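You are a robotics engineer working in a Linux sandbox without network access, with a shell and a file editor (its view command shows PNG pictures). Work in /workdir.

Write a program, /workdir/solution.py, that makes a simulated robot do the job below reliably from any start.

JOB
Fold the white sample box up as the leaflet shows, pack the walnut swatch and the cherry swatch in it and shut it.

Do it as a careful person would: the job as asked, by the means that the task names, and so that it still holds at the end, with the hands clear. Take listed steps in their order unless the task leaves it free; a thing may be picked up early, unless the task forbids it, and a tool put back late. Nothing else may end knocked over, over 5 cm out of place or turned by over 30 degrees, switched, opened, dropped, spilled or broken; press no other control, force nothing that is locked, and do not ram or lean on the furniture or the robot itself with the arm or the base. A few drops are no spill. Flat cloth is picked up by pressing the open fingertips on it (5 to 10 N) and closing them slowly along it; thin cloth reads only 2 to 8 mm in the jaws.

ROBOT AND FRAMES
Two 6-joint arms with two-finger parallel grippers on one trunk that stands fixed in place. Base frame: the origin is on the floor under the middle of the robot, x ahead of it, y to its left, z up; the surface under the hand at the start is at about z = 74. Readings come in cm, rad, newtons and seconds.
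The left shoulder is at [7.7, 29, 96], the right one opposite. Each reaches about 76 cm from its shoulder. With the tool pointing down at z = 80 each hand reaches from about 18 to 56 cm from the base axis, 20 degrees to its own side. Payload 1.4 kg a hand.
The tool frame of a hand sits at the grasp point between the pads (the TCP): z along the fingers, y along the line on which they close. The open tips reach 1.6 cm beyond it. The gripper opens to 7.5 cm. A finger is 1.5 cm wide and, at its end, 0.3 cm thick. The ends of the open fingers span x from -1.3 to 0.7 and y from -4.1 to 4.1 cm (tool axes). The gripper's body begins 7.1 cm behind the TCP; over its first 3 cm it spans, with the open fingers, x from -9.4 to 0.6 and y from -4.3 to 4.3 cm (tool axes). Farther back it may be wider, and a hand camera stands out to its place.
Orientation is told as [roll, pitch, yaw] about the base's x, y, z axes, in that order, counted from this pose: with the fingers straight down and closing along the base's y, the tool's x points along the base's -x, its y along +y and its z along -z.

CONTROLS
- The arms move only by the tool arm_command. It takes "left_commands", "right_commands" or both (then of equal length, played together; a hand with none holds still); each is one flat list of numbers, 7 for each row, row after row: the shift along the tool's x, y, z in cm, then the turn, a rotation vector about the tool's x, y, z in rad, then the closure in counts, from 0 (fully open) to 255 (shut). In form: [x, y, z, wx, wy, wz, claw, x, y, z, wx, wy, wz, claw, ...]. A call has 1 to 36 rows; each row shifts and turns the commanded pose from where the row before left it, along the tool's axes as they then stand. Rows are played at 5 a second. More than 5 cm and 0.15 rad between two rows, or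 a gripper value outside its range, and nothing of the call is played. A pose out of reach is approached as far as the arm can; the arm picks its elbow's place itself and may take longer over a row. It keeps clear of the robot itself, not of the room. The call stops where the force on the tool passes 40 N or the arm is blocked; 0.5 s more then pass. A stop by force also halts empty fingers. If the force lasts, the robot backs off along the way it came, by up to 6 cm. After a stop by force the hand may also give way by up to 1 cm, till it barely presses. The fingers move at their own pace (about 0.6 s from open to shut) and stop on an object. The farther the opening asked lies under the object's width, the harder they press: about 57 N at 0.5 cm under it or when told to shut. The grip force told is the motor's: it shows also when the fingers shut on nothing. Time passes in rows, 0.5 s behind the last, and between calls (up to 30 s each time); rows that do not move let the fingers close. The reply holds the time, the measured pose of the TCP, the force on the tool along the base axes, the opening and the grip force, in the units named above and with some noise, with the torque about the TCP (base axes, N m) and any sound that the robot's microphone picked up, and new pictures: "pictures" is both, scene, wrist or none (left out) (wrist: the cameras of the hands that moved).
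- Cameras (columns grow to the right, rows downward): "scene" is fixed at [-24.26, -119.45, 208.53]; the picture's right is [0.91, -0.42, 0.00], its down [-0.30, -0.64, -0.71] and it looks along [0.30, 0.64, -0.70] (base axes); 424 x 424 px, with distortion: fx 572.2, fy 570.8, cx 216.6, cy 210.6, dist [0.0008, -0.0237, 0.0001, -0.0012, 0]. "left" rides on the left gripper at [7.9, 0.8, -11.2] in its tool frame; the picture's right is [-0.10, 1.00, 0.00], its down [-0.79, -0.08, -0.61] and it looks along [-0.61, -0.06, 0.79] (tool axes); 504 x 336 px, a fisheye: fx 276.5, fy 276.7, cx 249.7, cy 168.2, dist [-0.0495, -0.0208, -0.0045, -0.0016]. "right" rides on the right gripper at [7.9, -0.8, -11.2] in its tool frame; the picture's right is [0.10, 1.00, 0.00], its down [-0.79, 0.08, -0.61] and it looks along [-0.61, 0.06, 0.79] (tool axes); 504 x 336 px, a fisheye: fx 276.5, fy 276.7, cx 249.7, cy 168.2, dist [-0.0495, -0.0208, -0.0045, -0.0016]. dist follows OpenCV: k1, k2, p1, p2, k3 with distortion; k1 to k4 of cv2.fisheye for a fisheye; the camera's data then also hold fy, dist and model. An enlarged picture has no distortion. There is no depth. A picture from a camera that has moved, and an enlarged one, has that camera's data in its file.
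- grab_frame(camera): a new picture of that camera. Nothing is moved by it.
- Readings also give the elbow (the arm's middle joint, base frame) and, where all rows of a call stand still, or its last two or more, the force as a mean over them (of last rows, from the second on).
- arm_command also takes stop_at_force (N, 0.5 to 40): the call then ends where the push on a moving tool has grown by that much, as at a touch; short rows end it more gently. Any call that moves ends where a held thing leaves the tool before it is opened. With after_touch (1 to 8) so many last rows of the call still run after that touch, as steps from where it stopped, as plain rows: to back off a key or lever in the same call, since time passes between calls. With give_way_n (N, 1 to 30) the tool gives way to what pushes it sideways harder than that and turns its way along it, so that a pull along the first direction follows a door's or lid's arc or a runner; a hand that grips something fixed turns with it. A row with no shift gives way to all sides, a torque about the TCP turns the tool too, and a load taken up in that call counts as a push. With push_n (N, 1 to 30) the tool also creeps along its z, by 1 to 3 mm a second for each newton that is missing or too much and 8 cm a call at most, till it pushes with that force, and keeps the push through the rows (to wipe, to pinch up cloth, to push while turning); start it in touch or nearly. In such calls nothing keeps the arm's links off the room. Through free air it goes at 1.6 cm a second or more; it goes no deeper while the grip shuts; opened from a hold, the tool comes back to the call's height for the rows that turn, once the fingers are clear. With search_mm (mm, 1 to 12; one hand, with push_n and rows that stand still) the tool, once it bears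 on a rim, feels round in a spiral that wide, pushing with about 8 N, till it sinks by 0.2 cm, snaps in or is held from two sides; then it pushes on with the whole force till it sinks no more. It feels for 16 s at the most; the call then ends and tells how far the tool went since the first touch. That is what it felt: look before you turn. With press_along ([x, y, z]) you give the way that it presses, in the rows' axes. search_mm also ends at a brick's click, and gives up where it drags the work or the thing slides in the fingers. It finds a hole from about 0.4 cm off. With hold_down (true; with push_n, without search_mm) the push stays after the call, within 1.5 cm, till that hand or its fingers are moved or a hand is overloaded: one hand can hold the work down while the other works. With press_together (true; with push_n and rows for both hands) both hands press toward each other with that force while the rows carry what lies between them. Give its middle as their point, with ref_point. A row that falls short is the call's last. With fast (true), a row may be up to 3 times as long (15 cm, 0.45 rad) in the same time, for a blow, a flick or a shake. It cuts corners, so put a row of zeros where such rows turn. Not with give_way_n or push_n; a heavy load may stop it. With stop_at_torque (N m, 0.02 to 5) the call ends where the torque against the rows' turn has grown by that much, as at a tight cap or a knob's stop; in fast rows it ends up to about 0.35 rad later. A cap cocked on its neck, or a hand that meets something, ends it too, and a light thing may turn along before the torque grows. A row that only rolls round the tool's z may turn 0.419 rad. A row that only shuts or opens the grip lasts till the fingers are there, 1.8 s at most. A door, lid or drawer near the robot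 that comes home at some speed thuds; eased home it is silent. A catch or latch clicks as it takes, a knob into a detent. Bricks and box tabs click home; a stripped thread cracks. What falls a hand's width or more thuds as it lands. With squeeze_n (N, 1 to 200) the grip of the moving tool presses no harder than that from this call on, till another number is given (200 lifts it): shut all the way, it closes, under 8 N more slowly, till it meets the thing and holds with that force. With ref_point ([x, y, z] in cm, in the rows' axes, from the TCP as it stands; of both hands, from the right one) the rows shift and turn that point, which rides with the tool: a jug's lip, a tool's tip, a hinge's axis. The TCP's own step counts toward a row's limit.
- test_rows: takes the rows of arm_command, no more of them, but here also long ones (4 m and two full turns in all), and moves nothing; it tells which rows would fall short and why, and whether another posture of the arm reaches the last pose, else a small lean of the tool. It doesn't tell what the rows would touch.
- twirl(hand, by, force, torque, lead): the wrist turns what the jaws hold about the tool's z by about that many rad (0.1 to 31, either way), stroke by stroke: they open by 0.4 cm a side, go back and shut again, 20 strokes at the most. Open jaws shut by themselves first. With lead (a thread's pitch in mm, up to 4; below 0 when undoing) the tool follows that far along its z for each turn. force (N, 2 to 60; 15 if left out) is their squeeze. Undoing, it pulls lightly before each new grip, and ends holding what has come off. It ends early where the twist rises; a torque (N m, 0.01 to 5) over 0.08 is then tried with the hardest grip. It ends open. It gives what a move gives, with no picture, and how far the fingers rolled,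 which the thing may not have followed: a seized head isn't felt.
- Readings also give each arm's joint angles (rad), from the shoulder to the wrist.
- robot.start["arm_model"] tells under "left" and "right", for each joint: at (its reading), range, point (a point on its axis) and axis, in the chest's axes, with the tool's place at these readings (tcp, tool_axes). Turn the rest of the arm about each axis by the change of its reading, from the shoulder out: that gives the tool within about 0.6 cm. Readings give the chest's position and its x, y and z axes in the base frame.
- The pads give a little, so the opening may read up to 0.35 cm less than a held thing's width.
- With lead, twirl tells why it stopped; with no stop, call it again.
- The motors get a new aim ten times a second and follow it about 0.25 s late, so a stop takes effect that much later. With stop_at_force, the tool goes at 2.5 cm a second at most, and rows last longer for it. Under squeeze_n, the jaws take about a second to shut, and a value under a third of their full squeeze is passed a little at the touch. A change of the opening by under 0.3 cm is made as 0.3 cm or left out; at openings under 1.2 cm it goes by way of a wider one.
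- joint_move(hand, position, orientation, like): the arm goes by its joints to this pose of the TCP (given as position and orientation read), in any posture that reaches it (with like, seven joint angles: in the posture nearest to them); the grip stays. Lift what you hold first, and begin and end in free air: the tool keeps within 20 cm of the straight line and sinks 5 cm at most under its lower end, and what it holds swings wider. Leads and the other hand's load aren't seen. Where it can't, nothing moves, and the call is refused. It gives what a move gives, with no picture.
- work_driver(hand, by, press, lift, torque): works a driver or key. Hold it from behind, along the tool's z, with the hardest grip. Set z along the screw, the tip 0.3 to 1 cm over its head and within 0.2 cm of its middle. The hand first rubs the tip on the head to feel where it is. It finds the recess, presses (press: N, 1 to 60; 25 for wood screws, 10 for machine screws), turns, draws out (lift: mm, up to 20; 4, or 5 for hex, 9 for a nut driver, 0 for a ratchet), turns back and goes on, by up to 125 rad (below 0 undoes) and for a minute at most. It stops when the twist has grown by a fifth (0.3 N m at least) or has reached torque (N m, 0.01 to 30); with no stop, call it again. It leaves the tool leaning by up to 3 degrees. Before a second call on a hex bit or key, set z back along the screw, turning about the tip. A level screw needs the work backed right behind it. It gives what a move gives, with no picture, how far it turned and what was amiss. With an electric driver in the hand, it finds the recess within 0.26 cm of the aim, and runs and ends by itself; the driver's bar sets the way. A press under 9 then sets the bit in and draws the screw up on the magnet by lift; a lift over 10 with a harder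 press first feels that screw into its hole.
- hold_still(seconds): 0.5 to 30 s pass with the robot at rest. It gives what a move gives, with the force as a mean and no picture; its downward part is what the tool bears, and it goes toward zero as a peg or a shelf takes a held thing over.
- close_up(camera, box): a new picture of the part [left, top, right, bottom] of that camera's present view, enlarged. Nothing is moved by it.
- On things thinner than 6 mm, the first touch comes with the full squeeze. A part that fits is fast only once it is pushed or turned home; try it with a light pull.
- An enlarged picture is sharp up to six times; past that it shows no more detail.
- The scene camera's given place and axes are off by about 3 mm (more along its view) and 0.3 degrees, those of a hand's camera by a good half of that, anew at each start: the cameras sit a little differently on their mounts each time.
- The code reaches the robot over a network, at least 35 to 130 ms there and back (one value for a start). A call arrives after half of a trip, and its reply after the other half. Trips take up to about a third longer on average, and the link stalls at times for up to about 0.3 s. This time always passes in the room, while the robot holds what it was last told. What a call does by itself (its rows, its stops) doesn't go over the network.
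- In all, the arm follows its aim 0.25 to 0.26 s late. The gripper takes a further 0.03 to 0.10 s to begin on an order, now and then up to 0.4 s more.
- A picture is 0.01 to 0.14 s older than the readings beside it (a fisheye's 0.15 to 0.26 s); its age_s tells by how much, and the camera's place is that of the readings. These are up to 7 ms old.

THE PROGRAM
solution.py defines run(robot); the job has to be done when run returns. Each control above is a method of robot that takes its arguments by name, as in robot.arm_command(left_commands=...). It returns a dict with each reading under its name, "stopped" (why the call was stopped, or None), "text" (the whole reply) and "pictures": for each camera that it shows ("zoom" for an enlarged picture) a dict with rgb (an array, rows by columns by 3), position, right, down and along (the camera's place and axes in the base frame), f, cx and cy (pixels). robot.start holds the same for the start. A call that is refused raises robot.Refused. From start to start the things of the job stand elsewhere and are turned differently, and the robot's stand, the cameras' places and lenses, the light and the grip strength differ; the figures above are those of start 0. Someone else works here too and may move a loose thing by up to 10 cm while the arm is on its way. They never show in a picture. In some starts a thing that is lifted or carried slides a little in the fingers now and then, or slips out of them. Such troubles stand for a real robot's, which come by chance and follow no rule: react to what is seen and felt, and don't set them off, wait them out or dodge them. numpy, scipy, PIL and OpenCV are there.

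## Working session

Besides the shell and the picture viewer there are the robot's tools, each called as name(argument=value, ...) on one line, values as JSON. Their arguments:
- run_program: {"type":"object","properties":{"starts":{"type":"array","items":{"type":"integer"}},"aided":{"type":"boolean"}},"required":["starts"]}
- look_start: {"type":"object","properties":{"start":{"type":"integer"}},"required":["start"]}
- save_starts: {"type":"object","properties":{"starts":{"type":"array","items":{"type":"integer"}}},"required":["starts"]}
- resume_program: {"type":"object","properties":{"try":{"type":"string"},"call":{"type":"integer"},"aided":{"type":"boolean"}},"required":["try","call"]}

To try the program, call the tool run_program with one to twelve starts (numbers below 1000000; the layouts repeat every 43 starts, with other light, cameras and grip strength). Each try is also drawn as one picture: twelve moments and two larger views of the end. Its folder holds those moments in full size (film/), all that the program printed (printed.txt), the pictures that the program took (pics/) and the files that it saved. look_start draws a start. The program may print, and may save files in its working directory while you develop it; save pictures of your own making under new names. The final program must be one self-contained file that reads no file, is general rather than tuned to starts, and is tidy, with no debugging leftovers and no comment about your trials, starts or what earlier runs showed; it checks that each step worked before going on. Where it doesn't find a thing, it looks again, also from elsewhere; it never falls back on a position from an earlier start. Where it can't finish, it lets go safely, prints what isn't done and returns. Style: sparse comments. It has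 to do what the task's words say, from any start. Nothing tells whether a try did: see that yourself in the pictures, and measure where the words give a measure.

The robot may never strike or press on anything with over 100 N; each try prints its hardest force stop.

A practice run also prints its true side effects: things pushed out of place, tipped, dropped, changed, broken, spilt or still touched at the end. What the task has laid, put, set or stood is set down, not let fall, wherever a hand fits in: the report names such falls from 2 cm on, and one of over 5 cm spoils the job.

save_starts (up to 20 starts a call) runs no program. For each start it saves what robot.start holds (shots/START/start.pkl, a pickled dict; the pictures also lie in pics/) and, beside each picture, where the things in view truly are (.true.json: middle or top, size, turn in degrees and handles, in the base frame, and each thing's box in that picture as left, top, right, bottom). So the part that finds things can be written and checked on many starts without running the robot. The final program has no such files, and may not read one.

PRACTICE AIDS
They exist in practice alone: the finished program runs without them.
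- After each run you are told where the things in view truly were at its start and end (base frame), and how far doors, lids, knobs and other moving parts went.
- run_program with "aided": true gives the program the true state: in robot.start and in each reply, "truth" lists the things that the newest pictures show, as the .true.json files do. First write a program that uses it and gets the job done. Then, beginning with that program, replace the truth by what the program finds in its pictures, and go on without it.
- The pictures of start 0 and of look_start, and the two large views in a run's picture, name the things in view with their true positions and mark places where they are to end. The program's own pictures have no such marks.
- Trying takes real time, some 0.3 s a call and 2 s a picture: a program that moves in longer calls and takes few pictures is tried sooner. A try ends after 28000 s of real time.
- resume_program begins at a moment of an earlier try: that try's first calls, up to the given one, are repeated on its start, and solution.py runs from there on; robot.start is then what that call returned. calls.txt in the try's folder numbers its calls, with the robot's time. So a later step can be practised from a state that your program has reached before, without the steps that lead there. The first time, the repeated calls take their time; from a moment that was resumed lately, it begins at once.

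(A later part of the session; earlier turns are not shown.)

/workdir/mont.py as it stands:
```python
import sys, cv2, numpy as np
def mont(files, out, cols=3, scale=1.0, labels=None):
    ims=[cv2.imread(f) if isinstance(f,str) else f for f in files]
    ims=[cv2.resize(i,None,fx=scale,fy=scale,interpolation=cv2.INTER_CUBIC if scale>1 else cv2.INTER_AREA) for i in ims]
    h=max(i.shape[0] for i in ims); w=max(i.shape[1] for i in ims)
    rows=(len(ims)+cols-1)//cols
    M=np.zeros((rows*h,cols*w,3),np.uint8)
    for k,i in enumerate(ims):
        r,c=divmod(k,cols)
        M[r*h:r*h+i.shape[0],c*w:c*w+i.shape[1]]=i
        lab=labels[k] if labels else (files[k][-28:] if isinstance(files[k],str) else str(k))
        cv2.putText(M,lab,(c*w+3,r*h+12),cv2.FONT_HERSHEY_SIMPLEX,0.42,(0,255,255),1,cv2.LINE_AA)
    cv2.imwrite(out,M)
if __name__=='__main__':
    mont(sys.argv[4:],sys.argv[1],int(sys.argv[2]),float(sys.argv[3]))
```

run_program(starts=[1,3,9,14,34,38])

```text
start 1: the program ran to its end; ended at 33 s after 21 calls; force stops 0; side effects: none; picture: runs/063_start1/film.png
truly, at the start (base frame, cm): white sample box middle [37.0, 28.5, 74.1], turned 27.0 degrees; walnut swatch middle [22.5, -15.4, 74.8], turned -48.0 degrees; white sample box inside top [36.9, 28.6, 74.3], turned 27.0 degrees; cherry swatch middle [24.0, 6.8, 74.8], turned 144.0 degrees; white sample box back wall middle [32.1, 37.8, 74.1], turned to -0.0 degrees (shut 90.0, open 0.0); white sample box right side middle [47.7, 34.0, 74.1], turned to 0.0 degrees (shut 90.0, open 0.0); white sample box right back ear middle [42.8, 43.3, 74.1], turned to 0.0 degrees (shut 90.0, open 0.0); white sample box left side middle [26.3, 23.0, 74.1], turned to 0.0 degrees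 (shut 90.0, open 0.0); white sample box left front ear middle [31.2, 13.4, 74.1], turned to -0.0 degrees (shut 90.0, open 0.0); white sample box front wall middle [41.8, 19.1, 74.1], turned to -0.0 degrees (shut 90.0, open 0.0); white sample box left back ear middle [21.5, 32.3, 74.1], turned to 0.0 degrees (shut 90.0, open 0.0); white sample box lid middle [27.6, 46.7, 74.1], turned to 0.0 degrees (shut 90.0, open 0.0); white sample box wall top middle [43.0, 16.7, 74.1], turned to -0.0 degrees (shut 90.0, open 0.0); white sample box right front ear middle [52.6, 24.4, 74.1], turned to -0.0 degrees (shut 90.0, open 0.0); white sample box right lid wing middle [37.2, 52.0, 74.1], turned to 0.0 degrees (shut 90.0, open 0.0); white sample box inner wall middle [44.2, 14.4, 74.1], turned to 0.0 degrees (shut 90.0, open 0.0)
truly, at the end (base frame, cm): white sample box middle [37.0, 28.5, 74.1], turned 27.0 degrees; walnut swatch middle [22.5, -15.4, 74.8], turned -48.0 degrees; white sample box inside top [36.9, 28.6, 74.3], turned 27.0 degrees; cherry swatch middle [24.0, 6.8, 74.8], turned 144.0 degrees; white sample box lid middle [27.6, 46.7, 74.1], turned to 0.0 degrees (shut 90.0, open 0.0); white sample box back wall middle [32.1, 37.8, 74.1], turned to -0.0 degrees (shut 90.0, open 0.0); white sample box right lid wing middle [37.2, 52.0, 74.1], turned to 0.0 degrees (shut 90.0, open 0.0); white sample box lid flap middle [23.2, 55.2, 74.1], turned to 0.0 degrees (shut 90.0, open 0.0); white sample box left lid wing middle [17.6, 42.0, 74.1], turned to 0.0 degrees (shut 90.0, open 0.0); white sample box right back ear middle [42.8, 43.3, 74.1], turned to 0.0 degrees (shut 90.0, open 0.0); white sample box left back ear middle [21.5, 32.3, 74.1], turned to 0.0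 degrees (shut 90.0, open 0.0); white sample box right side middle [47.7, 34.0, 74.1], turned to 0.0 degrees (shut 90.0, open 0.0); white sample box left side middle [26.3, 23.0, 74.1], turned to 0.0 degrees (shut 90.0, open 0.0); white sample box front wall middle [41.8, 19.1, 74.1], turned to -0.0 degrees (shut 90.0, open 0.0); white sample box right front ear middle [52.6, 24.4, 74.1], turned to -0.0 degrees (shut 90.0, open 0.0); white sample box wall top middle [43.0, 16.7, 74.1], turned to -0.0 degrees (shut 90.0, open 0.0)
truly, parts that move: white sample box back wall turns from 90 (shut) to 0 (open) degrees: -0 at the start, -0 to -0 on the way, -0 at the end; white sample box right side turns from 90 (shut) to 0 (open) degrees: 0 at the start, 0 to 0 on the way, 0 at the end; white sample box right back ear turns from 90 (shut) to 0 (open) degrees: 0 at the start, 0 to 0 on the way, 0 at the end; white sample box left side turns from 90 (shut) to 0 (open) degrees: 0 at the start, 0 to 0 on the way, 0 at the end; white sample box left front ear turns from 90 (shut) to 0 (open) degrees: -0 at the start, -0 to -0 on the way, -0 at the end; white sample box front wall turns from 90 (shut) to 0 (open) degrees: -0 at the start, -0 to -0 on the way, -0 at the end; white sample box left back ear turns from 90 (shut) to 0 (open) degrees: 0 at the start, 0 to 0 on the way, 0 at the end; white sample box lid turns from 90 (shut) to 0 (open) degrees: 0 at the start, 0 to 0 on the way, 0 at the end

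start 3: the program ran to its end; ended at 33 s after 21 calls; force stops 0; side effects: none; picture: runs/063_start3/film.png
truly, at the start (base frame, cm): white sample box middle [51.2, 5.1, 74.1], turned 7.0 degrees; walnut swatch middle [36.1, -19.3, 74.8], turned -137.0 degrees; white sample box inside top [51.2, 5.3, 74.3], turned 7.0 degrees; cherry swatch middle [49.6, -21.4, 74.8], turned -44.0 degrees; white sample box lid flap middle [47.5, 35.0, 74.1], turned to 0.0 degrees (shut 90.0, open 0.0); white sample box left lid wing middle [37.7, 24.4, 74.1], turned to 0.0 degrees (shut 90.0, open 0.0); white sample box lid middle [48.7, 25.5, 74.1], turned to 0.0 degrees (shut 90.0, open 0.0); white sample box left back ear middle [38.0, 14.0, 74.1], turned to 0.0 degrees (shut 90.0, open 0.0)
truly, at the end (base frame, cm): white sample box middle [51.2, 5.1, 74.1], turned 7.0 degrees; walnut swatch middle [36.1, -19.3, 74.8], turned -137.0 degrees; white sample box inside top [51.2, 5.3, 74.3], turned 7.0 degrees; cherry swatch middle [49.6, -21.4, 74.8], turned -44.0 degrees; white sample box lid flap middle [47.5, 35.0, 74.1], turned to 0.0 degrees (shut 90.0, open 0.0); white sample box left lid wing middle [37.7, 24.4, 74.1], turned to 0.0 degrees (shut 90.0, open 0.0); white sample box lid middle [48.7, 25.5, 74.1], turned to 0.0 degrees (shut 90.0, open 0.0); white sample box left back ear middle [38.0, 14.0, 74.1], turned to 0.0 degrees (shut 90.0, open 0.0); white sample box right lid wing middle [59.6, 27.1, 74.1], turned to 0.0 degrees (shut 90.0, open 0.0); white sample box back wall middle [49.9, 15.6, 74.1], turned to -0.0 degrees (shut 90.0, open 0.0); white sample box left front ear middle [40.6, -7.0, 74.1], turned to -0.0 degrees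 (shut 90.0, open 0.0)
truly, parts that move: white sample box lid flap turns from 90 (shut) to 0 (open) degrees: 0 at the start, 0 to 0 on the way, 0 at the end; white sample box left lid wing turns from 90 (shut) to 0 (open) degrees: 0 at the start, 0 to 0 on the way, 0 at the end; white sample box lid turns from 90 (shut) to 0 (open) degrees: 0 at the start, 0 to 0 on the way, 0 at the end; white sample box left back ear turns from 90 (shut) to 0 (open) degrees: 0 at the start, 0 to 0 on the way, 0 at the end; white sample box left front ear turns from 90 (shut) to 0 (open) degrees: -0 at the start, -0 to -0 on the way, -0 at the end; white sample box inner wall turns from 90 (shut) to 0 (open) degrees: 0 at the start, 0 to 0 on the way, 0 at the end; white sample box wall top turns from 90 (shut) to 0 (open) degrees: -0 at the start, -0 to -0 on the way, -0 at the end; white sample box front wall turns from 90 (shut) to 0 (open) degrees: -0 at the start, -0 to -0 on the way, -0 at the end

start 9: the program ran to its end; ended at 33 s after 21 calls; force stops 0; side effects: none; picture: runs/063_start9/film.png
truly, at the start (base frame, cm): white sample box middle [45.2, -1.7, 74.1], turned -30.0 degrees; walnut swatch middle [41.2, -34.0, 74.8], turned 160.0 degrees; white sample box inside top [45.3, -1.6, 74.3], turned -30.0 degrees; cherry swatch middle [59.5, -25.9, 74.8], turned -142.0 degrees; white sample box left side middle [34.8, 4.2, 74.1], turned to 0.0 degrees (shut 90.0, open 0.0); white sample box left front ear middle [29.5, -5.1, 74.1], turned to -0.0 degrees (shut 90.0, open 0.0); white sample box left back ear middle [40.0, 13.3, 74.1], turned to 0.0 degrees (shut 90.0, open 0.0); white sample box inner wall middle [37.4, -15.5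, 74.1], turned to 0.0 degrees (shut 90.0, open 0.0); white sample box wall top middle [38.7, -13.2, 74.1], turned to -0.0 degrees (shut 90.0, open 0.0); white sample box right front ear middle [50.3, -17.0, 74.1], turned to -0.0 degrees (shut 90.0, open 0.0); white sample box front wall middle [40.0, -10.9, 74.1], turned to -0.0 degrees (shut 90.0, open 0.0); white sample box back wall middle [50.4, 7.4, 74.1], turned to -0.0 degrees (shut 90.0, open 0.0); white sample box left lid wing middle [46.0, 21.8, 74.1], turned to 0.0 degrees (shut 90.0, open 0.0); white sample box lid middle [55.4, 16.1, 74.1], turned to 0.0 degrees (shut 90.0, open 0.0); white sample box right side middle [55.7, -7.7, 74.1], turned to 0.0 degrees (shut 90.0, open 0.0); white sample box right back ear middle [60.8, 1.4, 74.1], turned to 0.0 degrees (shut 90.0, open 0.0)
truly, at the end (base frame, cm): white sample box middle [45.2, -1.7, 74.1], turned -30.0 degrees; walnut swatch middle [41.2, -34.0, 74.8], turned 160.0 degrees; white sample box inside top [45.3, -1.6, 74.3], turned -30.0 degrees; cherry swatch middle [59.5, -25.9, 74.8], turned -142.0 degrees; white sample box left lid wing middle [46.0, 21.8, 74.1], turned to 0.0 degrees (shut 90.0, open 0.0); white sample box inner wall middle [37.4, -15.5, 74.1], turned to 0.0 degrees (shut 90.0, open 0.0); white sample box wall top middle [38.7, -13.2, 74.1], turned to -0.0 degrees (shut 90.0, open 0.0); white sample box left back ear middle [40.0, 13.3, 74.1], turned to 0.0 degrees (shut 90.0, open 0.0); white sample box right front ear middle [50.3, -17.0, 74.1], turned to -0.0 degrees (shut 90.0, open 0.0); white sample box front wall middle [40.0, -10.9, 74.1], turned to -0.0 degrees (shut 90.0, open 0.0); white sample box lid flap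 middle [60.1, 24.4, 74.1], turned to 0.0 degrees (shut 90.0, open 0.0); white sample box lid middle [55.4, 16.1, 74.1], turned to 0.0 degrees (shut 90.0, open 0.0); white sample box left front ear middle [29.5, -5.1, 74.1], turned to -0.0 degrees (shut 90.0, open 0.0); white sample box left side middle [34.8, 4.2, 74.1], turned to 0.0 degrees (shut 90.0, open 0.0)
truly, parts that move: white sample box left side turns from 90 (shut) to 0 (open) degrees: 0 at the start, 0 to 0 on the way, 0 at the end; white sample box left front ear turns from 90 (shut) to 0 (open) degrees: -0 at the start, -0 to -0 on the way, -0 at the end; white sample box left back ear turns from 90 (shut) to 0 (open) degrees: 0 at the start, 0 to 0 on the way, 0 at the end; white sample box inner wall turns from 90 (shut) to 0 (open) degrees: 0 at the start, 0 to 0 on the way, 0 at the end; white sample box wall top turns from 90 (shut) to 0 (open) degrees: -0 at the start, -0 to -0 on the way, -0 at the end; white sample box right front ear turns from 90 (shut) to 0 (open) degrees: -0 at the start, -0 to -0 on the way, -0 at the end; white sample box front wall turns from 90 (shut) to 0 (open) degrees: -0 at the start, -0 to -0 on the way, -0 at the end; white sample box back wall turns from 90 (shut) to 0 (open) degrees: -0 at the start, -0 to -0 on the way, -0 at the end

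start 14: the program ran to its end; ended at 33 s after 21 calls; force stops 0; side effects: none; picture: runs/063_start14/film.png
truly, at the start (base frame, cm): white sample box middle [26.1, 15.4, 74.1], turned 25.0 degrees; walnut swatch middle [21.5, -15.6, 74.8], turned 142.0 degrees; white sample box inside top [26.0, 15.6, 74.3], turned 25.0 degrees; cherry swatch middle [37.2, -13.2, 74.8], turned -108.0 degrees; white sample box front wall middle [30.6, 5.9, 74.1], turned to -0.0 degrees (shut 90.0, open 0.0); white sample box wall top middle [31.7, 3.4, 74.1], turned to -0.0 degrees (shut 90.0, open 0.0); white sample box right front ear middle [41.5, 10.7, 74.1], turned to -0.0 degrees (shut 90.0, open 0.0); white sample box right side middle [37.0, 20.5, 74.1], turned to 0.0 degrees (shut 90.0, open 0.0); white sample box inner wall middle [32.8, 1.0, 74.1], turned to -0.0 degrees (shut 90.0, open 0.0); white sample box left front ear middle [19.8, 0.6, 74.1], turned to -0.0 degrees (shut 90.0, open 0.0); white sample box left side middle [15.2, 10.3, 74.1], turned to 0.0 degrees (shut 90.0, open 0.0); white sample box back wall middle [21.7, 24.9, 74.1], turned to -0.0 degrees (shut 90.0, open 0.0); white sample box right back ear middle [32.6, 30.0, 74.1], turned to 0.0 degrees (shut 90.0, open 0.0); white sample box lid middle [17.4, 34.0, 74.1], turned to -0.0 degrees (shut 90.0, open 0.0); white sample box right lid wing middle [27.3, 38.9, 74.1], turned to 0.0 degrees (shut 90.0, open 0.0); leaflet middle [58.2, 34.7, 87.3], turned -78.0 degrees
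truly, at the end (base frame, cm): white sample box middle [26.1, 15.4, 74.1], turned 25.0 degrees; walnut swatch middle [21.5, -15.6, 74.8], turned 142.0 degrees; white sample box inside top [26.0, 15.6, 74.3], turned 25.0 degrees; cherry swatch middle [37.2, -13.2, 74.8], turned -108.0 degrees; white sample box right lid wing middle [27.3, 38.9, 74.1], turned to 0.0 degrees (shut 90.0, open 0.0); white sample box right back ear middle [32.6, 30.0, 74.1], turned to 0.0 degrees (shut 90.0, open 0.0); white sample box lid middle [17.4, 34.0, 74.1], turned to -0.0 degrees (shut 90.0, open 0.0); white sample box lid flap middle [13.4, 42.7, 74.1], turned to 0.0 degrees (shut 90.0, open 0.0); white sample box back wall middle [21.7, 24.9, 74.1], turned to -0.0 degrees (shut 90.0, open 0.0); leaflet middle [58.2, 34.7, 87.3], turned -78.0 degrees; white sample box right side middle [37.0, 20.5, 74.1], turned to 0.0 degrees (shut 90.0, open 0.0); white sample box right front ear middle [41.5, 10.7, 74.1], turned to -0.0 degrees (shut 90.0, open 0.0); white sample box left side middle [15.2, 10.3, 74.1], turned to 0.0 degrees (shut 90.0, open 0.0); white sample box front wall middle [30.6, 5.9, 74.1], turned to -0.0 degrees (shut 90.0, open 0.0)
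truly, parts that move: white sample box front wall turns from 90 (shut) to 0 (open) degrees: -0 at the start, -0 to -0 on the way, -0 at the end; white sample box wall top turns from 90 (shut) to 0 (open) degrees: -0 at the start, -0 to -0 on the way, -0 at the end; white sample box right front ear turns from 90 (shut) to 0 (open) degrees: -0 at the start, -0 to -0 on the way, -0 at the end; white sample box right side turns from 90 (shut) to 0 (open) degrees: 0 at the start, 0 to 0 on the way, 0 at the end; white sample box inner wall turns from 90 (shut) to 0 (open) degrees: -0 at the start, -0 to -0 on the way, -0 at the end; white sample box left front ear turns from 90 (shut) to 0 (open) degrees: -0 at the start, -0 to -0 on the way, -0 at the end; white sample box left side turns from 90 (shut) to 0 (open) degrees: 0 at the start, 0 to 0 on the way, 0 at the end; white sample box back wall turns from 90 (shut) to 0 (open) degrees: -0 at the start, -0 to -0 on the way, -0 at the end

start 34: the program ran to its end; ended at 32 s after 21 calls; force stops 0; side effects: none; picture: runs/063_start34/film.png
truly, at the start (base frame, cm): white sample box middle [34.4, 25.6, 74.1], turned 15.0 degrees; walnut swatch middle [28.4, -8.8, 74.8], turned -98.0 degrees; white sample box inside top [34.3, 25.8, 74.3], turned 15.0 degrees; cherry swatch middle [42.8, 0.8, 74.8], turned 88.0 degrees; white sample box left side middle [22.8, 22.5, 74.1], turned to 0.0 degrees (shut 90.0, open 0.0); white sample box back wall middle [31.6, 35.8, 74.1], turned to -0.0 degrees (shut 90.0, open 0.0); white sample box left back ear middle [20.1, 32.6, 74.1], turned to 0.0 degrees (shut 90.0, open 0.0); white sample box front wall middle [37.1, 15.5, 74.1], turned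 to -0.0 degrees (shut 90.0, open 0.0); white sample box left front ear middle [25.6, 12.1, 74.1], turned to -0.0 degrees (shut 90.0, open 0.0); white sample box wall top middle [37.8, 12.9, 74.1], turned to -0.0 degrees (shut 90.0, open 0.0); white sample box right side middle [46.0, 28.7, 74.1], turned to 0.0 degrees (shut 90.0, open 0.0); white sample box right back ear middle [43.2, 38.8, 74.1], turned to 0.0 degrees (shut 90.0, open 0.0); white sample box lid middle [29.0, 45.4, 74.1], turned to 0.0 degrees (shut 90.0, open 0.0); white sample box inner wall middle [38.5, 10.3, 74.1], turned to 0.0 degrees (shut 90.0, open 0.0); white sample box left lid wing middle [18.3, 42.9, 74.1], turned to 0.0 degrees (shut 90.0, open 0.0); white sample box right front ear middle [48.7, 18.4, 74.1], turned to -0.0 degrees (shut 90.0, open 0.0)
truly, at the end (base frame, cm): white sample box middle [34.4, 25.6, 74.1], turned 15.0 degrees; walnut swatch middle [28.4, -8.8, 74.8], turned -98.0 degrees; white sample box inside top [34.3, 25.8, 74.3], turned 15.0 degrees; cherry swatch middle [42.8, 0.8, 74.8], turned 88.0 degrees; white sample box lid middle [29.0, 45.4, 74.1], turned to 0.0 degrees (shut 90.0, open 0.0); white sample box back wall middle [31.6, 35.8, 74.1], turned to -0.0 degrees (shut 90.0, open 0.0); white sample box right lid wing middle [39.6, 48.6, 74.1], turned to 0.0 degrees (shut 90.0, open 0.0); white sample box lid flap middle [26.5, 54.7, 74.1], turned to 0.0 degrees (shut 90.0, open 0.0); white sample box left lid wing middle [18.3, 42.9, 74.1], turned to 0.0 degrees (shut 90.0, open 0.0); white sample box right back ear middle [43.2, 38.8, 74.1], turned to 0.0 degrees (shut 90.0, open 0.0); white sample box left back ear middle [20.1, 32.6, 74.1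], turned to 0.0 degrees (shut 90.0, open 0.0); white sample box right side middle [46.0, 28.7, 74.1], turned to 0.0 degrees (shut 90.0, open 0.0); white sample box left side middle [22.8, 22.5, 74.1], turned to 0.0 degrees (shut 90.0, open 0.0); white sample box front wall middle [37.1, 15.5, 74.1], turned to -0.0 degrees (shut 90.0, open 0.0); white sample box right front ear middle [48.7, 18.4, 74.1], turned to -0.0 degrees (shut 90.0, open 0.0); white sample box wall top middle [37.8, 12.9, 74.1], turned to -0.0 degrees (shut 90.0, open 0.0)
truly, parts that move: white sample box left side turns from 90 (shut) to 0 (open) degrees: 0 at the start, 0 to 0 on the way, 0 at the end; white sample box back wall turns from 90 (shut) to 0 (open) degrees: -0 at the start, -0 to -0 on the way, -0 at the end; white sample box left back ear turns from 90 (shut) to 0 (open) degrees: 0 at the start, 0 to 0 on the way, 0 at the end; white sample box front wall turns from 90 (shut) to 0 (open) degrees: -0 at the start, -0 to -0 on the way, -0 at the end; white sample box left front ear turns from 90 (shut) to 0 (open) degrees: -0 at the start, -0 to -0 on the way, -0 at the end; white sample box wall top turns from 90 (shut) to 0 (open) degrees: -0 at the start, -0 to -0 on the way, -0 at the end; white sample box right side turns from 90 (shut) to 0 (open) degrees: 0 at the start, 0 to 0 on the way, 0 at the end; white sample box right back ear turns from 90 (shut) to 0 (open) degrees: 0 at the start, 0 to 0 on the way, 0 at the end

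start 38: the program ran to its end; ended at 33 s after 21 calls; force stops 0; side effects: none; picture: runs/063_start38/film.png
truly, at the start (base frame, cm): white sample box middle [28.4, 12.0, 74.1], turned -16.0 degrees; walnut swatch middle [23.8, -9.5, 74.8], turned -25.0 degrees; white sample box inside top [28.5, 12.2, 74.3], turned -16.0 degrees; cherry swatch middle [37.6, -14.1, 74.8], turned -27.0 degrees; white sample box right back ear middle [42.8, 18.8, 74.1], turned to 0.0 degrees (shut 90.0, open 0.0); white sample box back wall middle [31.3, 22.2, 74.1], turned to -0.0 degrees (shut 90.0, open 0.0); white sample box right side middle [40.0, 8.8, 74.1], turned to 0.0 degrees (shut 90.0, open 0.0); white sample box right front ear middle [37.0, -1.6, 74.1], turned to -0.0 degrees (shut 90.0, open 0.0); white sample box inner wall middle [24.1, -3.2, 74.1], turned to 0.0 degrees (shut 90.0, open 0.0); white sample box wall top middle [24.8, -0.7, 74.1], turned to -0.0 degrees (shut 90.0, open 0.0); white sample box front wall middle [25.6, 1.9, 74.1], turned to -0.0 degrees (shut 90.0, open 0.0); white sample box right lid wing middle [44.7, 29.1, 74.1], turned to 0.0 degrees (shut 90.0, open 0.0); white sample box lid middle [34.0, 31.8, 74.1], turned to 0.0 degrees (shut 90.0, open 0.0); leaflet middle [59.6, 9.4, 87.3], turned -81.0 degrees; white sample box left back ear middle [19.7, 25.4, 74.1], turned to 0.0 degrees (shut 90.0, open 0.0); white sample box left side middle [16.9, 15.3, 74.1], turned to 0.0 degrees (shut 90.0, open 0.0)
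truly, at the end (base frame, cm): white sample box middle [28.4, 12.0, 74.1], turned -16.0 degrees; walnut swatch middle [23.8, -9.5, 74.8], turned -25.0 degrees; white sample box inside top [28.5, 12.2, 74.3], turned -16.0 degrees; cherry swatch middle [37.6, -14.1, 74.8], turned -27.0 degrees; white sample box lid flap middle [36.6, 41.0, 74.1], turned to 0.0 degrees (shut 90.0, open 0.0); white sample box left lid wing middle [23.5, 35.1, 74.1], turned to 0.0 degrees (shut 90.0, open 0.0); white sample box lid middle [34.0, 31.8, 74.1], turned to 0.0 degrees (shut 90.0, open 0.0); white sample box right lid wing middle [44.7, 29.1, 74.1], turned to 0.0 degrees (shut 90.0, open 0.0); white sample box left back ear middle [19.7, 25.4, 74.1], turned to 0.0 degrees (shut 90.0, open 0.0); white sample box back wall middle [31.3, 22.2, 74.1], turned to -0.0 degrees (shut 90.0, open 0.0); white sample box right back ear middle [42.8, 18.8, 74.1], turned to 0.0 degrees (shut 90.0, open 0.0); white sample box left side middle [16.9, 15.3, 74.1], turned to 0.0 degrees (shut 90.0, open 0.0); white sample box right side middle [40.0, 8.8, 74.1], turned to 0.0 degrees (shut 90.0, open 0.0)
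truly, parts that move: white sample box right back ear turns from 90 (shut) to 0 (open) degrees: 0 at the start, 0 to 0 on the way, 0 at the end; white sample box back wall turns from 90 (shut) to 0 (open) degrees: -0 at the start, -0 to -0 on the way, -0 at the end; white sample box right side turns from 90 (shut) to 0 (open) degrees: 0 at the start, 0 to 0 on the way, 0 at the end; white sample box right front ear turns from 90 (shut) to 0 (open) degrees: -0 at the start, -0 to -0 on the way, -0 at the end; white sample box inner wall turns from 90 (shut) to 0 (open) degrees: 0 at the start, 0 to 0 on the way, 0 at the end; white sample box wall top turns from 90 (shut) to 0 (open) degrees: -0 at the start, -0 to -0 on the way, -0 at the end; white sample box front wall turns from 90 (shut) to 0 (open) degrees: -0 at the start, -0 to -0 on the way, -0 at the end; white sample box right lid wing turns from 90 (shut) to 0 (open) degrees: 0 at the start, 0 to 0 on the way, 0 at the end
```

```bash
cd /workdir; for d in $(ls -d runs/* | tail -6); do echo $d $(tail -1 $d/log.txt) $(stat -c %y $d/survey.pkl); done
```

```text
runs/063_start1 time 47.217883348464966 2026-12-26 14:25:46.806997915 +0000
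runs/063_start14 time 51.73074650764465 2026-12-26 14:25:16.762996647 +0000
runs/063_start3 time 48.79138898849487 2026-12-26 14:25:15.531334467 +0000
runs/063_start34 time 48.346742391586304 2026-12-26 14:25:15.066996576 +0000
runs/063_start38 time 50.028884410858154 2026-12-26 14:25:16.782996648 +0000
runs/063_start9 time 45.74648404121399 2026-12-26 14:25:42.778997745 +0000
```

```bash
cd /workdir; ls; wc -l src/*.py dev/*.py | tail -60; cat mk.sh; cat dev/env.py
```

```text
dev
lg.sh
mk.sh
mont.py
old
pics
runs
shots
solution.py
src
start0
view
    64 src/00_head.py
   143 src/10_blank.py
   155 src/20_arm.py
   143 src/30_see.py
   168 src/40_cell.py
    89 src/50_plan.py
   256 src/60_strokes.py
   134 src/70_hands.py
    41 dev/base0.py
    33 dev/body.py
    89 dev/bot.py
   104 dev/box.py
    22 dev/cam.py
    72 dev/dbg.py
    38 dev/dry.py
    21 dev/e1.py
     4 dev/e10.py
    54 dev/e11.py
     6 dev/e12.py
    17 dev/e13.py
    21 dev/e14.py
     9 dev/e15.py
    11 dev/e16.py
     4 dev/e17.py
     4 dev/e18.py
     4 dev/e19.py
    21 dev/e2.py
     5 dev/e20.py
    26 dev/e21.py
    26 dev/e22.py
    12 dev/e23.py
    13 dev/e24.py
    14 dev/e25.py
    15 dev/e26.py
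     7 dev/e27.py
     6 dev/e28.py
     9 dev/e29.py
    26 dev/e3.py
    10 dev/e30.py
     6 dev/e31.py
     3 dev/e32.py
    16 dev/e33.py
    15 dev/e4.py
    28 dev/e5.py
    21 dev/e6.py
    37 dev/e7.py
    36 dev/e8.py
    27 dev/e9.py
     6 dev/env.py
    91 dev/fit.py
    42 dev/kin.py
    24 dev/maps.py
   119 dev/ops.py
    34 dev/tasks.py
    10 dev/x0.py
    45 dev/x1.py
   155 dev/x2.py
  2611 total
cat src/[0-8]*.py dev/dbg.py "$@" > solution.py
import glob, json
for f in sorted(glob.glob('/workdir/src/[0-8]*.py')) + ['/workdir/dev/dbg.py']: exec(compile(open(f).read(), f, 'exec'))
from mont import mont
def loadpic(png):
    d=json.load(open(png[:-4]+'.json')); d={k:(np.array(v) if isinstance(v,list) else v) for k,v in d.items()}
    d['rgb']=cv2.imread(png)[...,::-1].copy(); return d
```

```bash
cd /workdir; cat src/00_head.py src/10_blank.py src/20_arm.py
```

```text
"""Folds the sample box from its flat blank, packs the two swatches and shuts the lid.

Lengths are in cm, forces in N. The box frame has its origin under the middle of the base, u towards
the far side wall, v towards the lid and z up.
"""
from collections import namedtuple
from itertools import product

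import cv2
import numpy as np
from scipy.spatial.transform import Rotation

rad, deg, norm = np.radians, np.degrees, np.linalg.norm
U, V, Z = np.eye(3)
HANDS = ('left', 'right')


class Trouble(Exception):
    pass


def skew(a):
    return np.array([[0, -a[2], a[1]], [a[2], 0, -a[0]], [-a[1], a[0], 0]])


def rv(w):
    angle = norm(w)
    K = skew(np.asarray(w) / max(angle, 1e-12))
    return np.eye(3) + np.sin(angle) * K + (1 - np.cos(angle)) * K @ K


def rvec(R):
    return Rotation.from_matrix(R).as_rotvec()


def turn(axis, degrees):
    return rv(rad(degrees) * np.asarray(axis, float))


def cross(a, b):
    return a[..., [1, 2, 0]] * b[..., [2, 0, 1]] - a[..., [2, 0, 1]] * b[..., [1, 2, 0]]


def dot(a, b):
    return np.sum(a * b, -1)


def unit(a):
    return a / (norm(a, axis=-1, keepdims=True) + 1e-12)


def heading(degrees):
    return np.array([np.cos(rad(degrees)), np.sin(rad(degrees)), 0])


def bearing(a):
    return deg(np.arctan2(a[1], a[0]))


def down(yaw=0, lean=0, towards=0):
    """Tool pointing down with its body towards yaw, then leant so that the fingers point towards a heading."""
    return turn(heading(towards - 90), lean) @ turn(Z, yaw) @ np.diag([-1.0, 1.0, -1.0])


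# The blank

CARD = 0.3


def mirrored(half):
    return half + [(-u, v) for u, v in half[::-1]]


def blank_panels():
    """name: parent, a point of the crease, the way the panel lies from it, its convex outlines."""
    tabs = [[(s * 3.9, -18.18), (s * 7.0, -18.18), (s * 7.2, -17.88), (s * 3.7, -17.88)] for s in (1, -1)]
    panels = {
        'base': (None, (0, 0), (1, 0), [mirrored([(9.65, -8.16), (9.65, 8.17)])]),
        'front': ('base', (0, -8.16), (0, -1), [mirrored([(9.8, -12.86), (9.8, -8.16)])]),
        'top': ('front', (0, -12.86), (0, -1), [mirrored([(9.45, -13.54), (9.45, -12.86)])]),
        'inner': ('top', (0, -13.54), (0, -1), [mirrored([(9.25, -17.88), (9.45, -13.54)])] + tabs),
        'back': ('base', (0, 8.17), (0, 1), [mirrored([(9.65, 8.17), (9.65, 12.87)])]),
        'lid': ('back', (0, 12.87), (0, 1), [mirrored([(9.2, 12.87), (9.2, 28.13)])]),
        'tuck': ('lid', (0, 28.13), (0, 1), [mirrored([(8.7, 28.13), (7.5, 32.0)])])}
    for s, at in ((1, 'far '), (-1, 'near ')):
        for name, parent, crease, way, shape in (
                ('side', 'base', (9.65, 0), (s, 0), [(9.65, -7.82), (14.37, -7.82), (14.37, 7.82), (9.65, 7.82)]),
                ('front ear', at + 'side', (0, -7.82), (0, -1),
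                 [(10.03, -7.82), (10.03, -13.64), (13.22, -13.64), (14.22, -11.6), (14.22, -7.82)]),
                ('back ear', at + 'side', (0, 7.82), (0, 1),
                 [(10.03, 7.82), (14.22, 7.82), (14.22, 11.3), (13.22, 13.3), (10.03, 13.3)]),
                ('wing', 'lid', (9.2, 0), (s, 0),
                 [(9.2, 13.45), (9.95, 13.65), (10.75, 14.15), (11.5, 15.0), (12.3, 16.15), (13.1, 17.8), (13.1, 26.0),
                  (9.2, 27.45)])):
            panels[at + name] = (parent, (s * crease[0], crease[1]), way, [[(s * u, v) for u, v in shape]])
    return panels


def borders(shape):
    """Start, direction, length and outward normal of each side of a convex outline."""
    start = np.array(shape, float)
    step = np.roll(start, -1, 0) - start
    out = unit(step)[:, ::-1] * [1, -1]
    return start, unit(step), norm(step, axis=1), out * np.sign(out[0] @ (start[0] - start.mean(0)))


BLANK = blank_panels()
NAMES = list(BLANK)
PIECES = [(i, *borders(shape)) for i, name in enumerate(NAMES) for shape in BLANK[name][3]]
CREASE = np.array([[*BLANK[name][1], CARD / 2] for name in NAMES])
WAY = np.array([[*BLANK[name][2], 0.0] for name in NAMES])
HINGE = cross(WAY, Z)
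PARENT = [None] + [NAMES.index(BLANK[name][0]) for name in NAMES[1:]]


def carried():
    """[i, j] tells whether panel j swings with the crease of panel i."""
    below = np.eye(len(NAMES), dtype=bool)
    for i in range(len(NAMES) - 1, 0, -1):
        below[PARENT[i]] |= below[i]
    return below


def outline(step=0.4):
    """Samples along all borders: panel, point, outward normal, and whether the border is a crease."""
    rows = []
    for i, *sides in PIECES:
        for start, way, length, out in zip(*sides):
            n = max(1, int(length / step))
            for p in start + ((np.arange(n) + 0.5) / n * length)[:, None] * way:
                joined = any(np.all(np.sum((p + 0.05 * out - a) * o, 1) < 0.02) for _, a, _, _, o in PIECES)
                rows.append([i, *p, CARD / 2, *out, 0, joined])
    rows = np.array(rows)
    return rows[:, 0].astype(int), rows[:, 1:4], rows[:, 4:7], rows[:, 7] > 0


CARRIED = carried()
EDGE_PANEL, EDGE_POINT, EDGE_OUT, EDGE_JOINED = outline()


class Shape:
    """The blank with its base at (B, c) and its creases at the given angles."""

    def __init__(self, B, c, angles):
        self.R, self.t = np.empty((len(NAMES), 3, 3)), np.empty((len(NAMES), 3))
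        self.R[0], self.t[0], self.angles = B, c, angles
        for i in range(1, len(NAMES)):
            j = PARENT[i]
            self.R[i] = self.R[j] @ rv(angles[i] * HINGE[i])
            self.t[i] = self.t[j] + (self.R[j] - self.R[i]) @ CREASE[i]

    def angle(self, name):
        return deg(self.angles[NAMES.index(name)])

    def folded(self, folds):
        angles = [rad(folds[name]) if name in folds else a for name, a in zip(NAMES, self.angles)]
        return Shape(self.R[0], self.t[0], angles)

    def at(self, name, u, v, z=CARD / 2):
        i = NAMES.index(name)
        return self.R[i] @ [u, v, z] + self.t[i]

    def axes(self, name):
        return self.R[NAMES.index(name)]

    def edge(self, idx, face):
        """Points on one face of the card, and the outward and face normals there."""
        R = self.R[EDGE_PANEL[idx]]
        local = EDGE_POINT[idx] + np.multiply.outer(face, Z) * CARD / 2
        return (np.einsum('nij,nj->ni', R, local) + self.t[EDGE_PANEL[idx]],
                np.einsum('nij,nj->ni', R, EDGE_OUT[idx]), R[:, :, 2])

    def hit(self, eye, points):
        """Share of the way from the eye to each point at which the ray first meets the card."""
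        first = np.full(len(points), np.inf)
        for i, start, _, _, out in PIECES:
            e, d = (eye - self.t[i]) @ self.R[i], (points - eye) @ self.R[i]
            for z in (0, CARD):
                s = (z - e[2]) / np.where(np.abs(d[:, 2]) < 1e-9, 1e-9, d[:, 2])
                inside = ((e[:2] + s[:, None] * d[:, :2]) @ out.T < np.sum(start * out, 1)).all(1)
                first = np.where(inside & (s > 0), np.minimum(first, s), first)
        return first

    def seen(self, eye):
        """Border samples in sight that have something darker beyond them, and the face turned to the eye."""
        idx = np.arange(len(EDGE_POINT))
        middle, out, up = self.edge(idx, 0 * idx)
        ray = unit(eye - middle)
        facing = np.sum(ray * up, 1)
        P = self.edge(idx, np.sign(facing))[0]
        near = 1 - 0.1 / norm(eye - P, axis=1)
        beyond = self.hit(eye, P + 0.25 * out)
        rim = (np.sum(ray * out, 1) > 0.25) & ~EDGE_JOINED & (beyond > near)
        keep = (self.hit(eye, P - 0.1 * out) > near) & (np.abs(facing) > 0.12) & (np.isinf(beyond) | rim)
        return idx[keep], np.sign(facing[keep])

    def gap(self, balls, skip=()):
        """Least distance from any of the balls to the card."""
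        best = np.inf
        for i, start, _, _, out in PIECES:
            if NAMES[i] not in skip:
                p = (balls[..., :3] - self.t[i]) @ self.R[i]
                beside = np.maximum((p[..., :2] @ out.T - dot(start, out)).max(-1), 0)
                best = np.minimum(best, (np.hypot(beside, p[..., 2] - CARD / 2) - CARD / 2 - balls[..., 3]).min(-1))
        return best


# The arms

SERVO = np.array([80, 80, 80, 10, 10, 10]) * 100.0  # N cm per rad
FLEX = rad([0.12, 0.05, 0.05, 0.3, 0.35, 0.5]) / 100  # rad per N cm
OPEN = 7.5
TIP = np.array([0.15, 0, 1.6])
WRIST = np.array([-4.4, 0, -16.62])


def hand_balls():
    """Balls (x, y, z, r) that cover the shut hand in its tool frame, and the finger that each moves with."""
    balls = []
    for s in (-1, 1):
        for t in np.linspace(0, 1, 6):
            balls.append((0.4 + 0.3 * t, s * (0.1 + 1.5 * t), 1.3 - 6.4 * t, 0.35 + 0.7 * t, s))
            balls.append((-0.2 - 6.7 * t, s * (0.1 + 1.8 * t), 1.3 - 5.9 * t, 0.35 + 0.8 * t, s))
    balls += [(x, y, -6.9, 1.1, 0) for x in (-9.2, -4.4, 0.4) for y in (-5.7, -1.9, 1.9, 5.7)]
    balls += [(-4.4, 0, z, 3.0, 0) for z in (-11, -14, -16.5)]
    balls += [(3.5, 0, -12.2, 1.2, 0), (6.3, 0, -12.2, 1.2, 0), (9.3, 0, -11.9, 2.3, 0)]
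    return np.array(balls)


HAND = hand_balls()
FINGERS = HAND[:, 4] != 0
ZERO = np.zeros(3)


class Step(namedtuple('Step', 'at R point width force torque', defaults=(TIP, OPEN, ZERO, ZERO))):
    """A point of the tool at a place, with the load that the hand exerts there; may hold arrays of them."""

    @property
    def tcp(self):
        return self.at - dot(self.R, self.point[..., None, :])

    def raised(self, height):
        return Step(self.at + height * Z, self.R, self.point, self.width)

    def moved(self, R, t):
        return Step(self.at @ R.T + t, R @ self.R, self.point, self.width, self.force @ R.T, self.torque @ R.T)


def lowest(R):
    """The corner of the fingertip that meets the table first."""
    return TIP - 0.55 * np.clip(R[2, 0] * 10, -1, 1) * U


def with_radii(middles, radii):
    return np.concatenate([middles, np.broadcast_to(np.reshape(radii, (-1, 1)), middles.shape[:-1] + (1,))], -1)


def hand_at(p, R, width):
    local = HAND[:, :3] + np.multiply.outer(np.divide(width, 2), np.outer(HAND[:, 4], V))
    return with_radii(local @ np.swapaxes(R, -1, -2) + p[..., None, :], HAND[:, 3])


def read_pose(reply, hand):
    R = Rotation.from_euler('xyz', reply[hand + '_orientation']).as_matrix() @ down()
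    return np.array(reply[hand + '_position'], float), R


class Arm:
    """Kinematics and state of one arm. Joint angles are true ones: the reading plus self.offset."""

    def __init__(self, start, hand):
        model = start['arm_model'][hand]
        chest, origin = np.array(start['chest axes'], float).T, np.array(start['chest position'], float)
        self.hand = hand
        self.side = 1 if hand == 'left' else -1
        self.joints = [i for i, a in enumerate(model['axis']) if norm(a) > 0.5]
        self.home, self.range = np.array(model['at'])[self.joints], np.array(model['range'])[self.joints]
        self.point = np.array(model['point'])[self.joints] @ chest.T + origin
        self.axis = unit(np.array(model['axis'])[self.joints] @ chest.T)
        self.K = np.array([skew(a) for a in self.axis])
        self.tcp = chest @ model['tcp'] + origin
        self.tool = Rotation.from_matrix(chest @ np.array(model['tool_axes']).T).as_matrix()
        p, R, points, _ = self.fk(np.array([0, 0, 0, 0, np.pi / 2, 0]))
        self.links = np.diff(np.vstack([points[:4], p + R @ WRIST]) @ [1j, 0, 1])
        self.range[2, 0] = 0.3 - np.angle(self.links[2] / self.links[1])
        self.offset, self.claw, self.holding = np.zeros(6), 0, None
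        self.read(start)
        self.aim, self.aim_pose = self.reading, read_pose(start, hand)

    def read(self, reply):
        self.reading = np.array(reply[self.hand + '_joint angles'])[self.joints]
        self.width = reply[self.hand + '_gripper_width']
        self.force = np.array(reply[self.hand + '_wrist_force'])

    @property
    def q(self):
        return self.reading + self.offset - (self.aim - self.reading) * SERVO * FLEX

    def fk(self, q):
        """TCP, tool axes, and a point and the direction of each joint's axis."""
        d = (q - self.home)[..., None, None]
        steps = np.eye(3) + np.sin(d) * self.K + (1 - np.cos(d)) * (self.K @ self.K)
        R, t = np.eye(3), np.zeros(3)
        points, axes = np.empty(q.shape + (3,)), np.empty(q.shape + (3,))
        for i in range(6):
            points[..., i, :], axes[..., i, :] = R @ self.point[i] + t, R @ self.axis[i]
            R = R @ steps[..., i, :, :]
            t = points[..., i, :] - R @ self.point[i]
        return R @ self.tcp + t, R @ self.tool, points, axes

    def where(self, point=TIP):
        p, R = self.fk(self.q)[:2]
        return p + R @ point

    def ik(self, p, R):
        """Joint angles for a pose, elbow up; a pose out of reach gives a straight elbow."""
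        shoulder, upper, lower, last = self.links
        wrist = p + R @ WRIST - self.point[0]
        radial = unit(wrist * [1, 1, 0])
        lateral = cross(Z, radial)
        axis = unit(cross(R[..., 2], lateral))
        pitch = (np.arctan2(dot(axis, radial), axis[..., 2]) + np.pi / 2) % (2 * np.pi)
        span = wrist[..., 2] + 1j * dot(wrist, radial) - shoulder - last * np.exp(1j * pitch)
        cosine = (abs(span) ** 2 - abs(upper) ** 2 - abs(lower) ** 2) / (2 * abs(upper * lower))
        elbow = np.arccos(np.clip(cosine, -1, 1)) - np.angle(lower / upper)
        lift = np.angle(span / (upper + lower * np.exp(1j * elbow)))
        return np.stack([-self.side * np.arctan2(wrist[..., 1], wrist[..., 0]), lift, elbow, pitch - lift - elbow,
                         np.arccos(np.clip(-self.side * dot(R[..., 2], lateral), -1, 1)),
                         self.side * np.arctan2(-dot(R[..., 1], axis), -dot(R[..., 0], axis))], -1)

    def margin(self, q):
        """Distance in rad to the nearest joint limit."""
        return np.minimum(q - self.offset - self.range[:, 0], self.range[:, 1] - q + self.offset).min(-1)

    def solve(self, step):
        """Joint angles for a step, and those to aim at, so that the soft joints exert its load there."""
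        q = self.ik(step.tcp, step.R)
        _, _, points, axes = self.fk(q)
        moment = cross(step.at[..., None, :] - points, step.force[..., None, :]) + step.torque[..., None, :]
        return q, q + dot(axes, moment) * (1 / SERVO + FLEX)

    def balls(self, q, width=None):
        p, R, points, axes = self.fk(q)
        elbow, wrist, fifth = (points[..., i, :] for i in (2, 3, 4))
        knee = elbow - 5.8 * cross(axes[..., 2, :], unit(wrist - elbow))
        motor = fifth + 3.1 * self.side * axes[..., 4, :]
        links = np.stack([*np.linspace(wrist, motor, 3), *np.linspace(knee, wrist, 7), elbow], -2)
        return np.concatenate([hand_at(p, R, self.width if width is None else width),
                               with_radii(links, [3.8] * 3 + [4.3] * 7 + [4.5])], -2)


def ball_gap(A, B):
    """Least gap between the balls A (..., n, 4) and the balls B (m, 4)."""
    squares = dot(A[..., :3], A[..., :3])[..., None] + dot(B[:, :3], B[:, :3]) - 2 * A[..., :3] @ B[:, :3].T
    return ((np.sqrt(np.abs(squares)) - B[:, 3]).min(-1) - A[..., 3]).min(-1)


def block_gap(balls, middle, half, R=np.eye(3)):
    outside = np.abs((balls[..., :3] - middle) @ R) - half
    return (norm(np.maximum(outside, 0), axis=-1) + np.minimum(outside.max(-1), 0) - balls[..., 3]).min(-1)
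```

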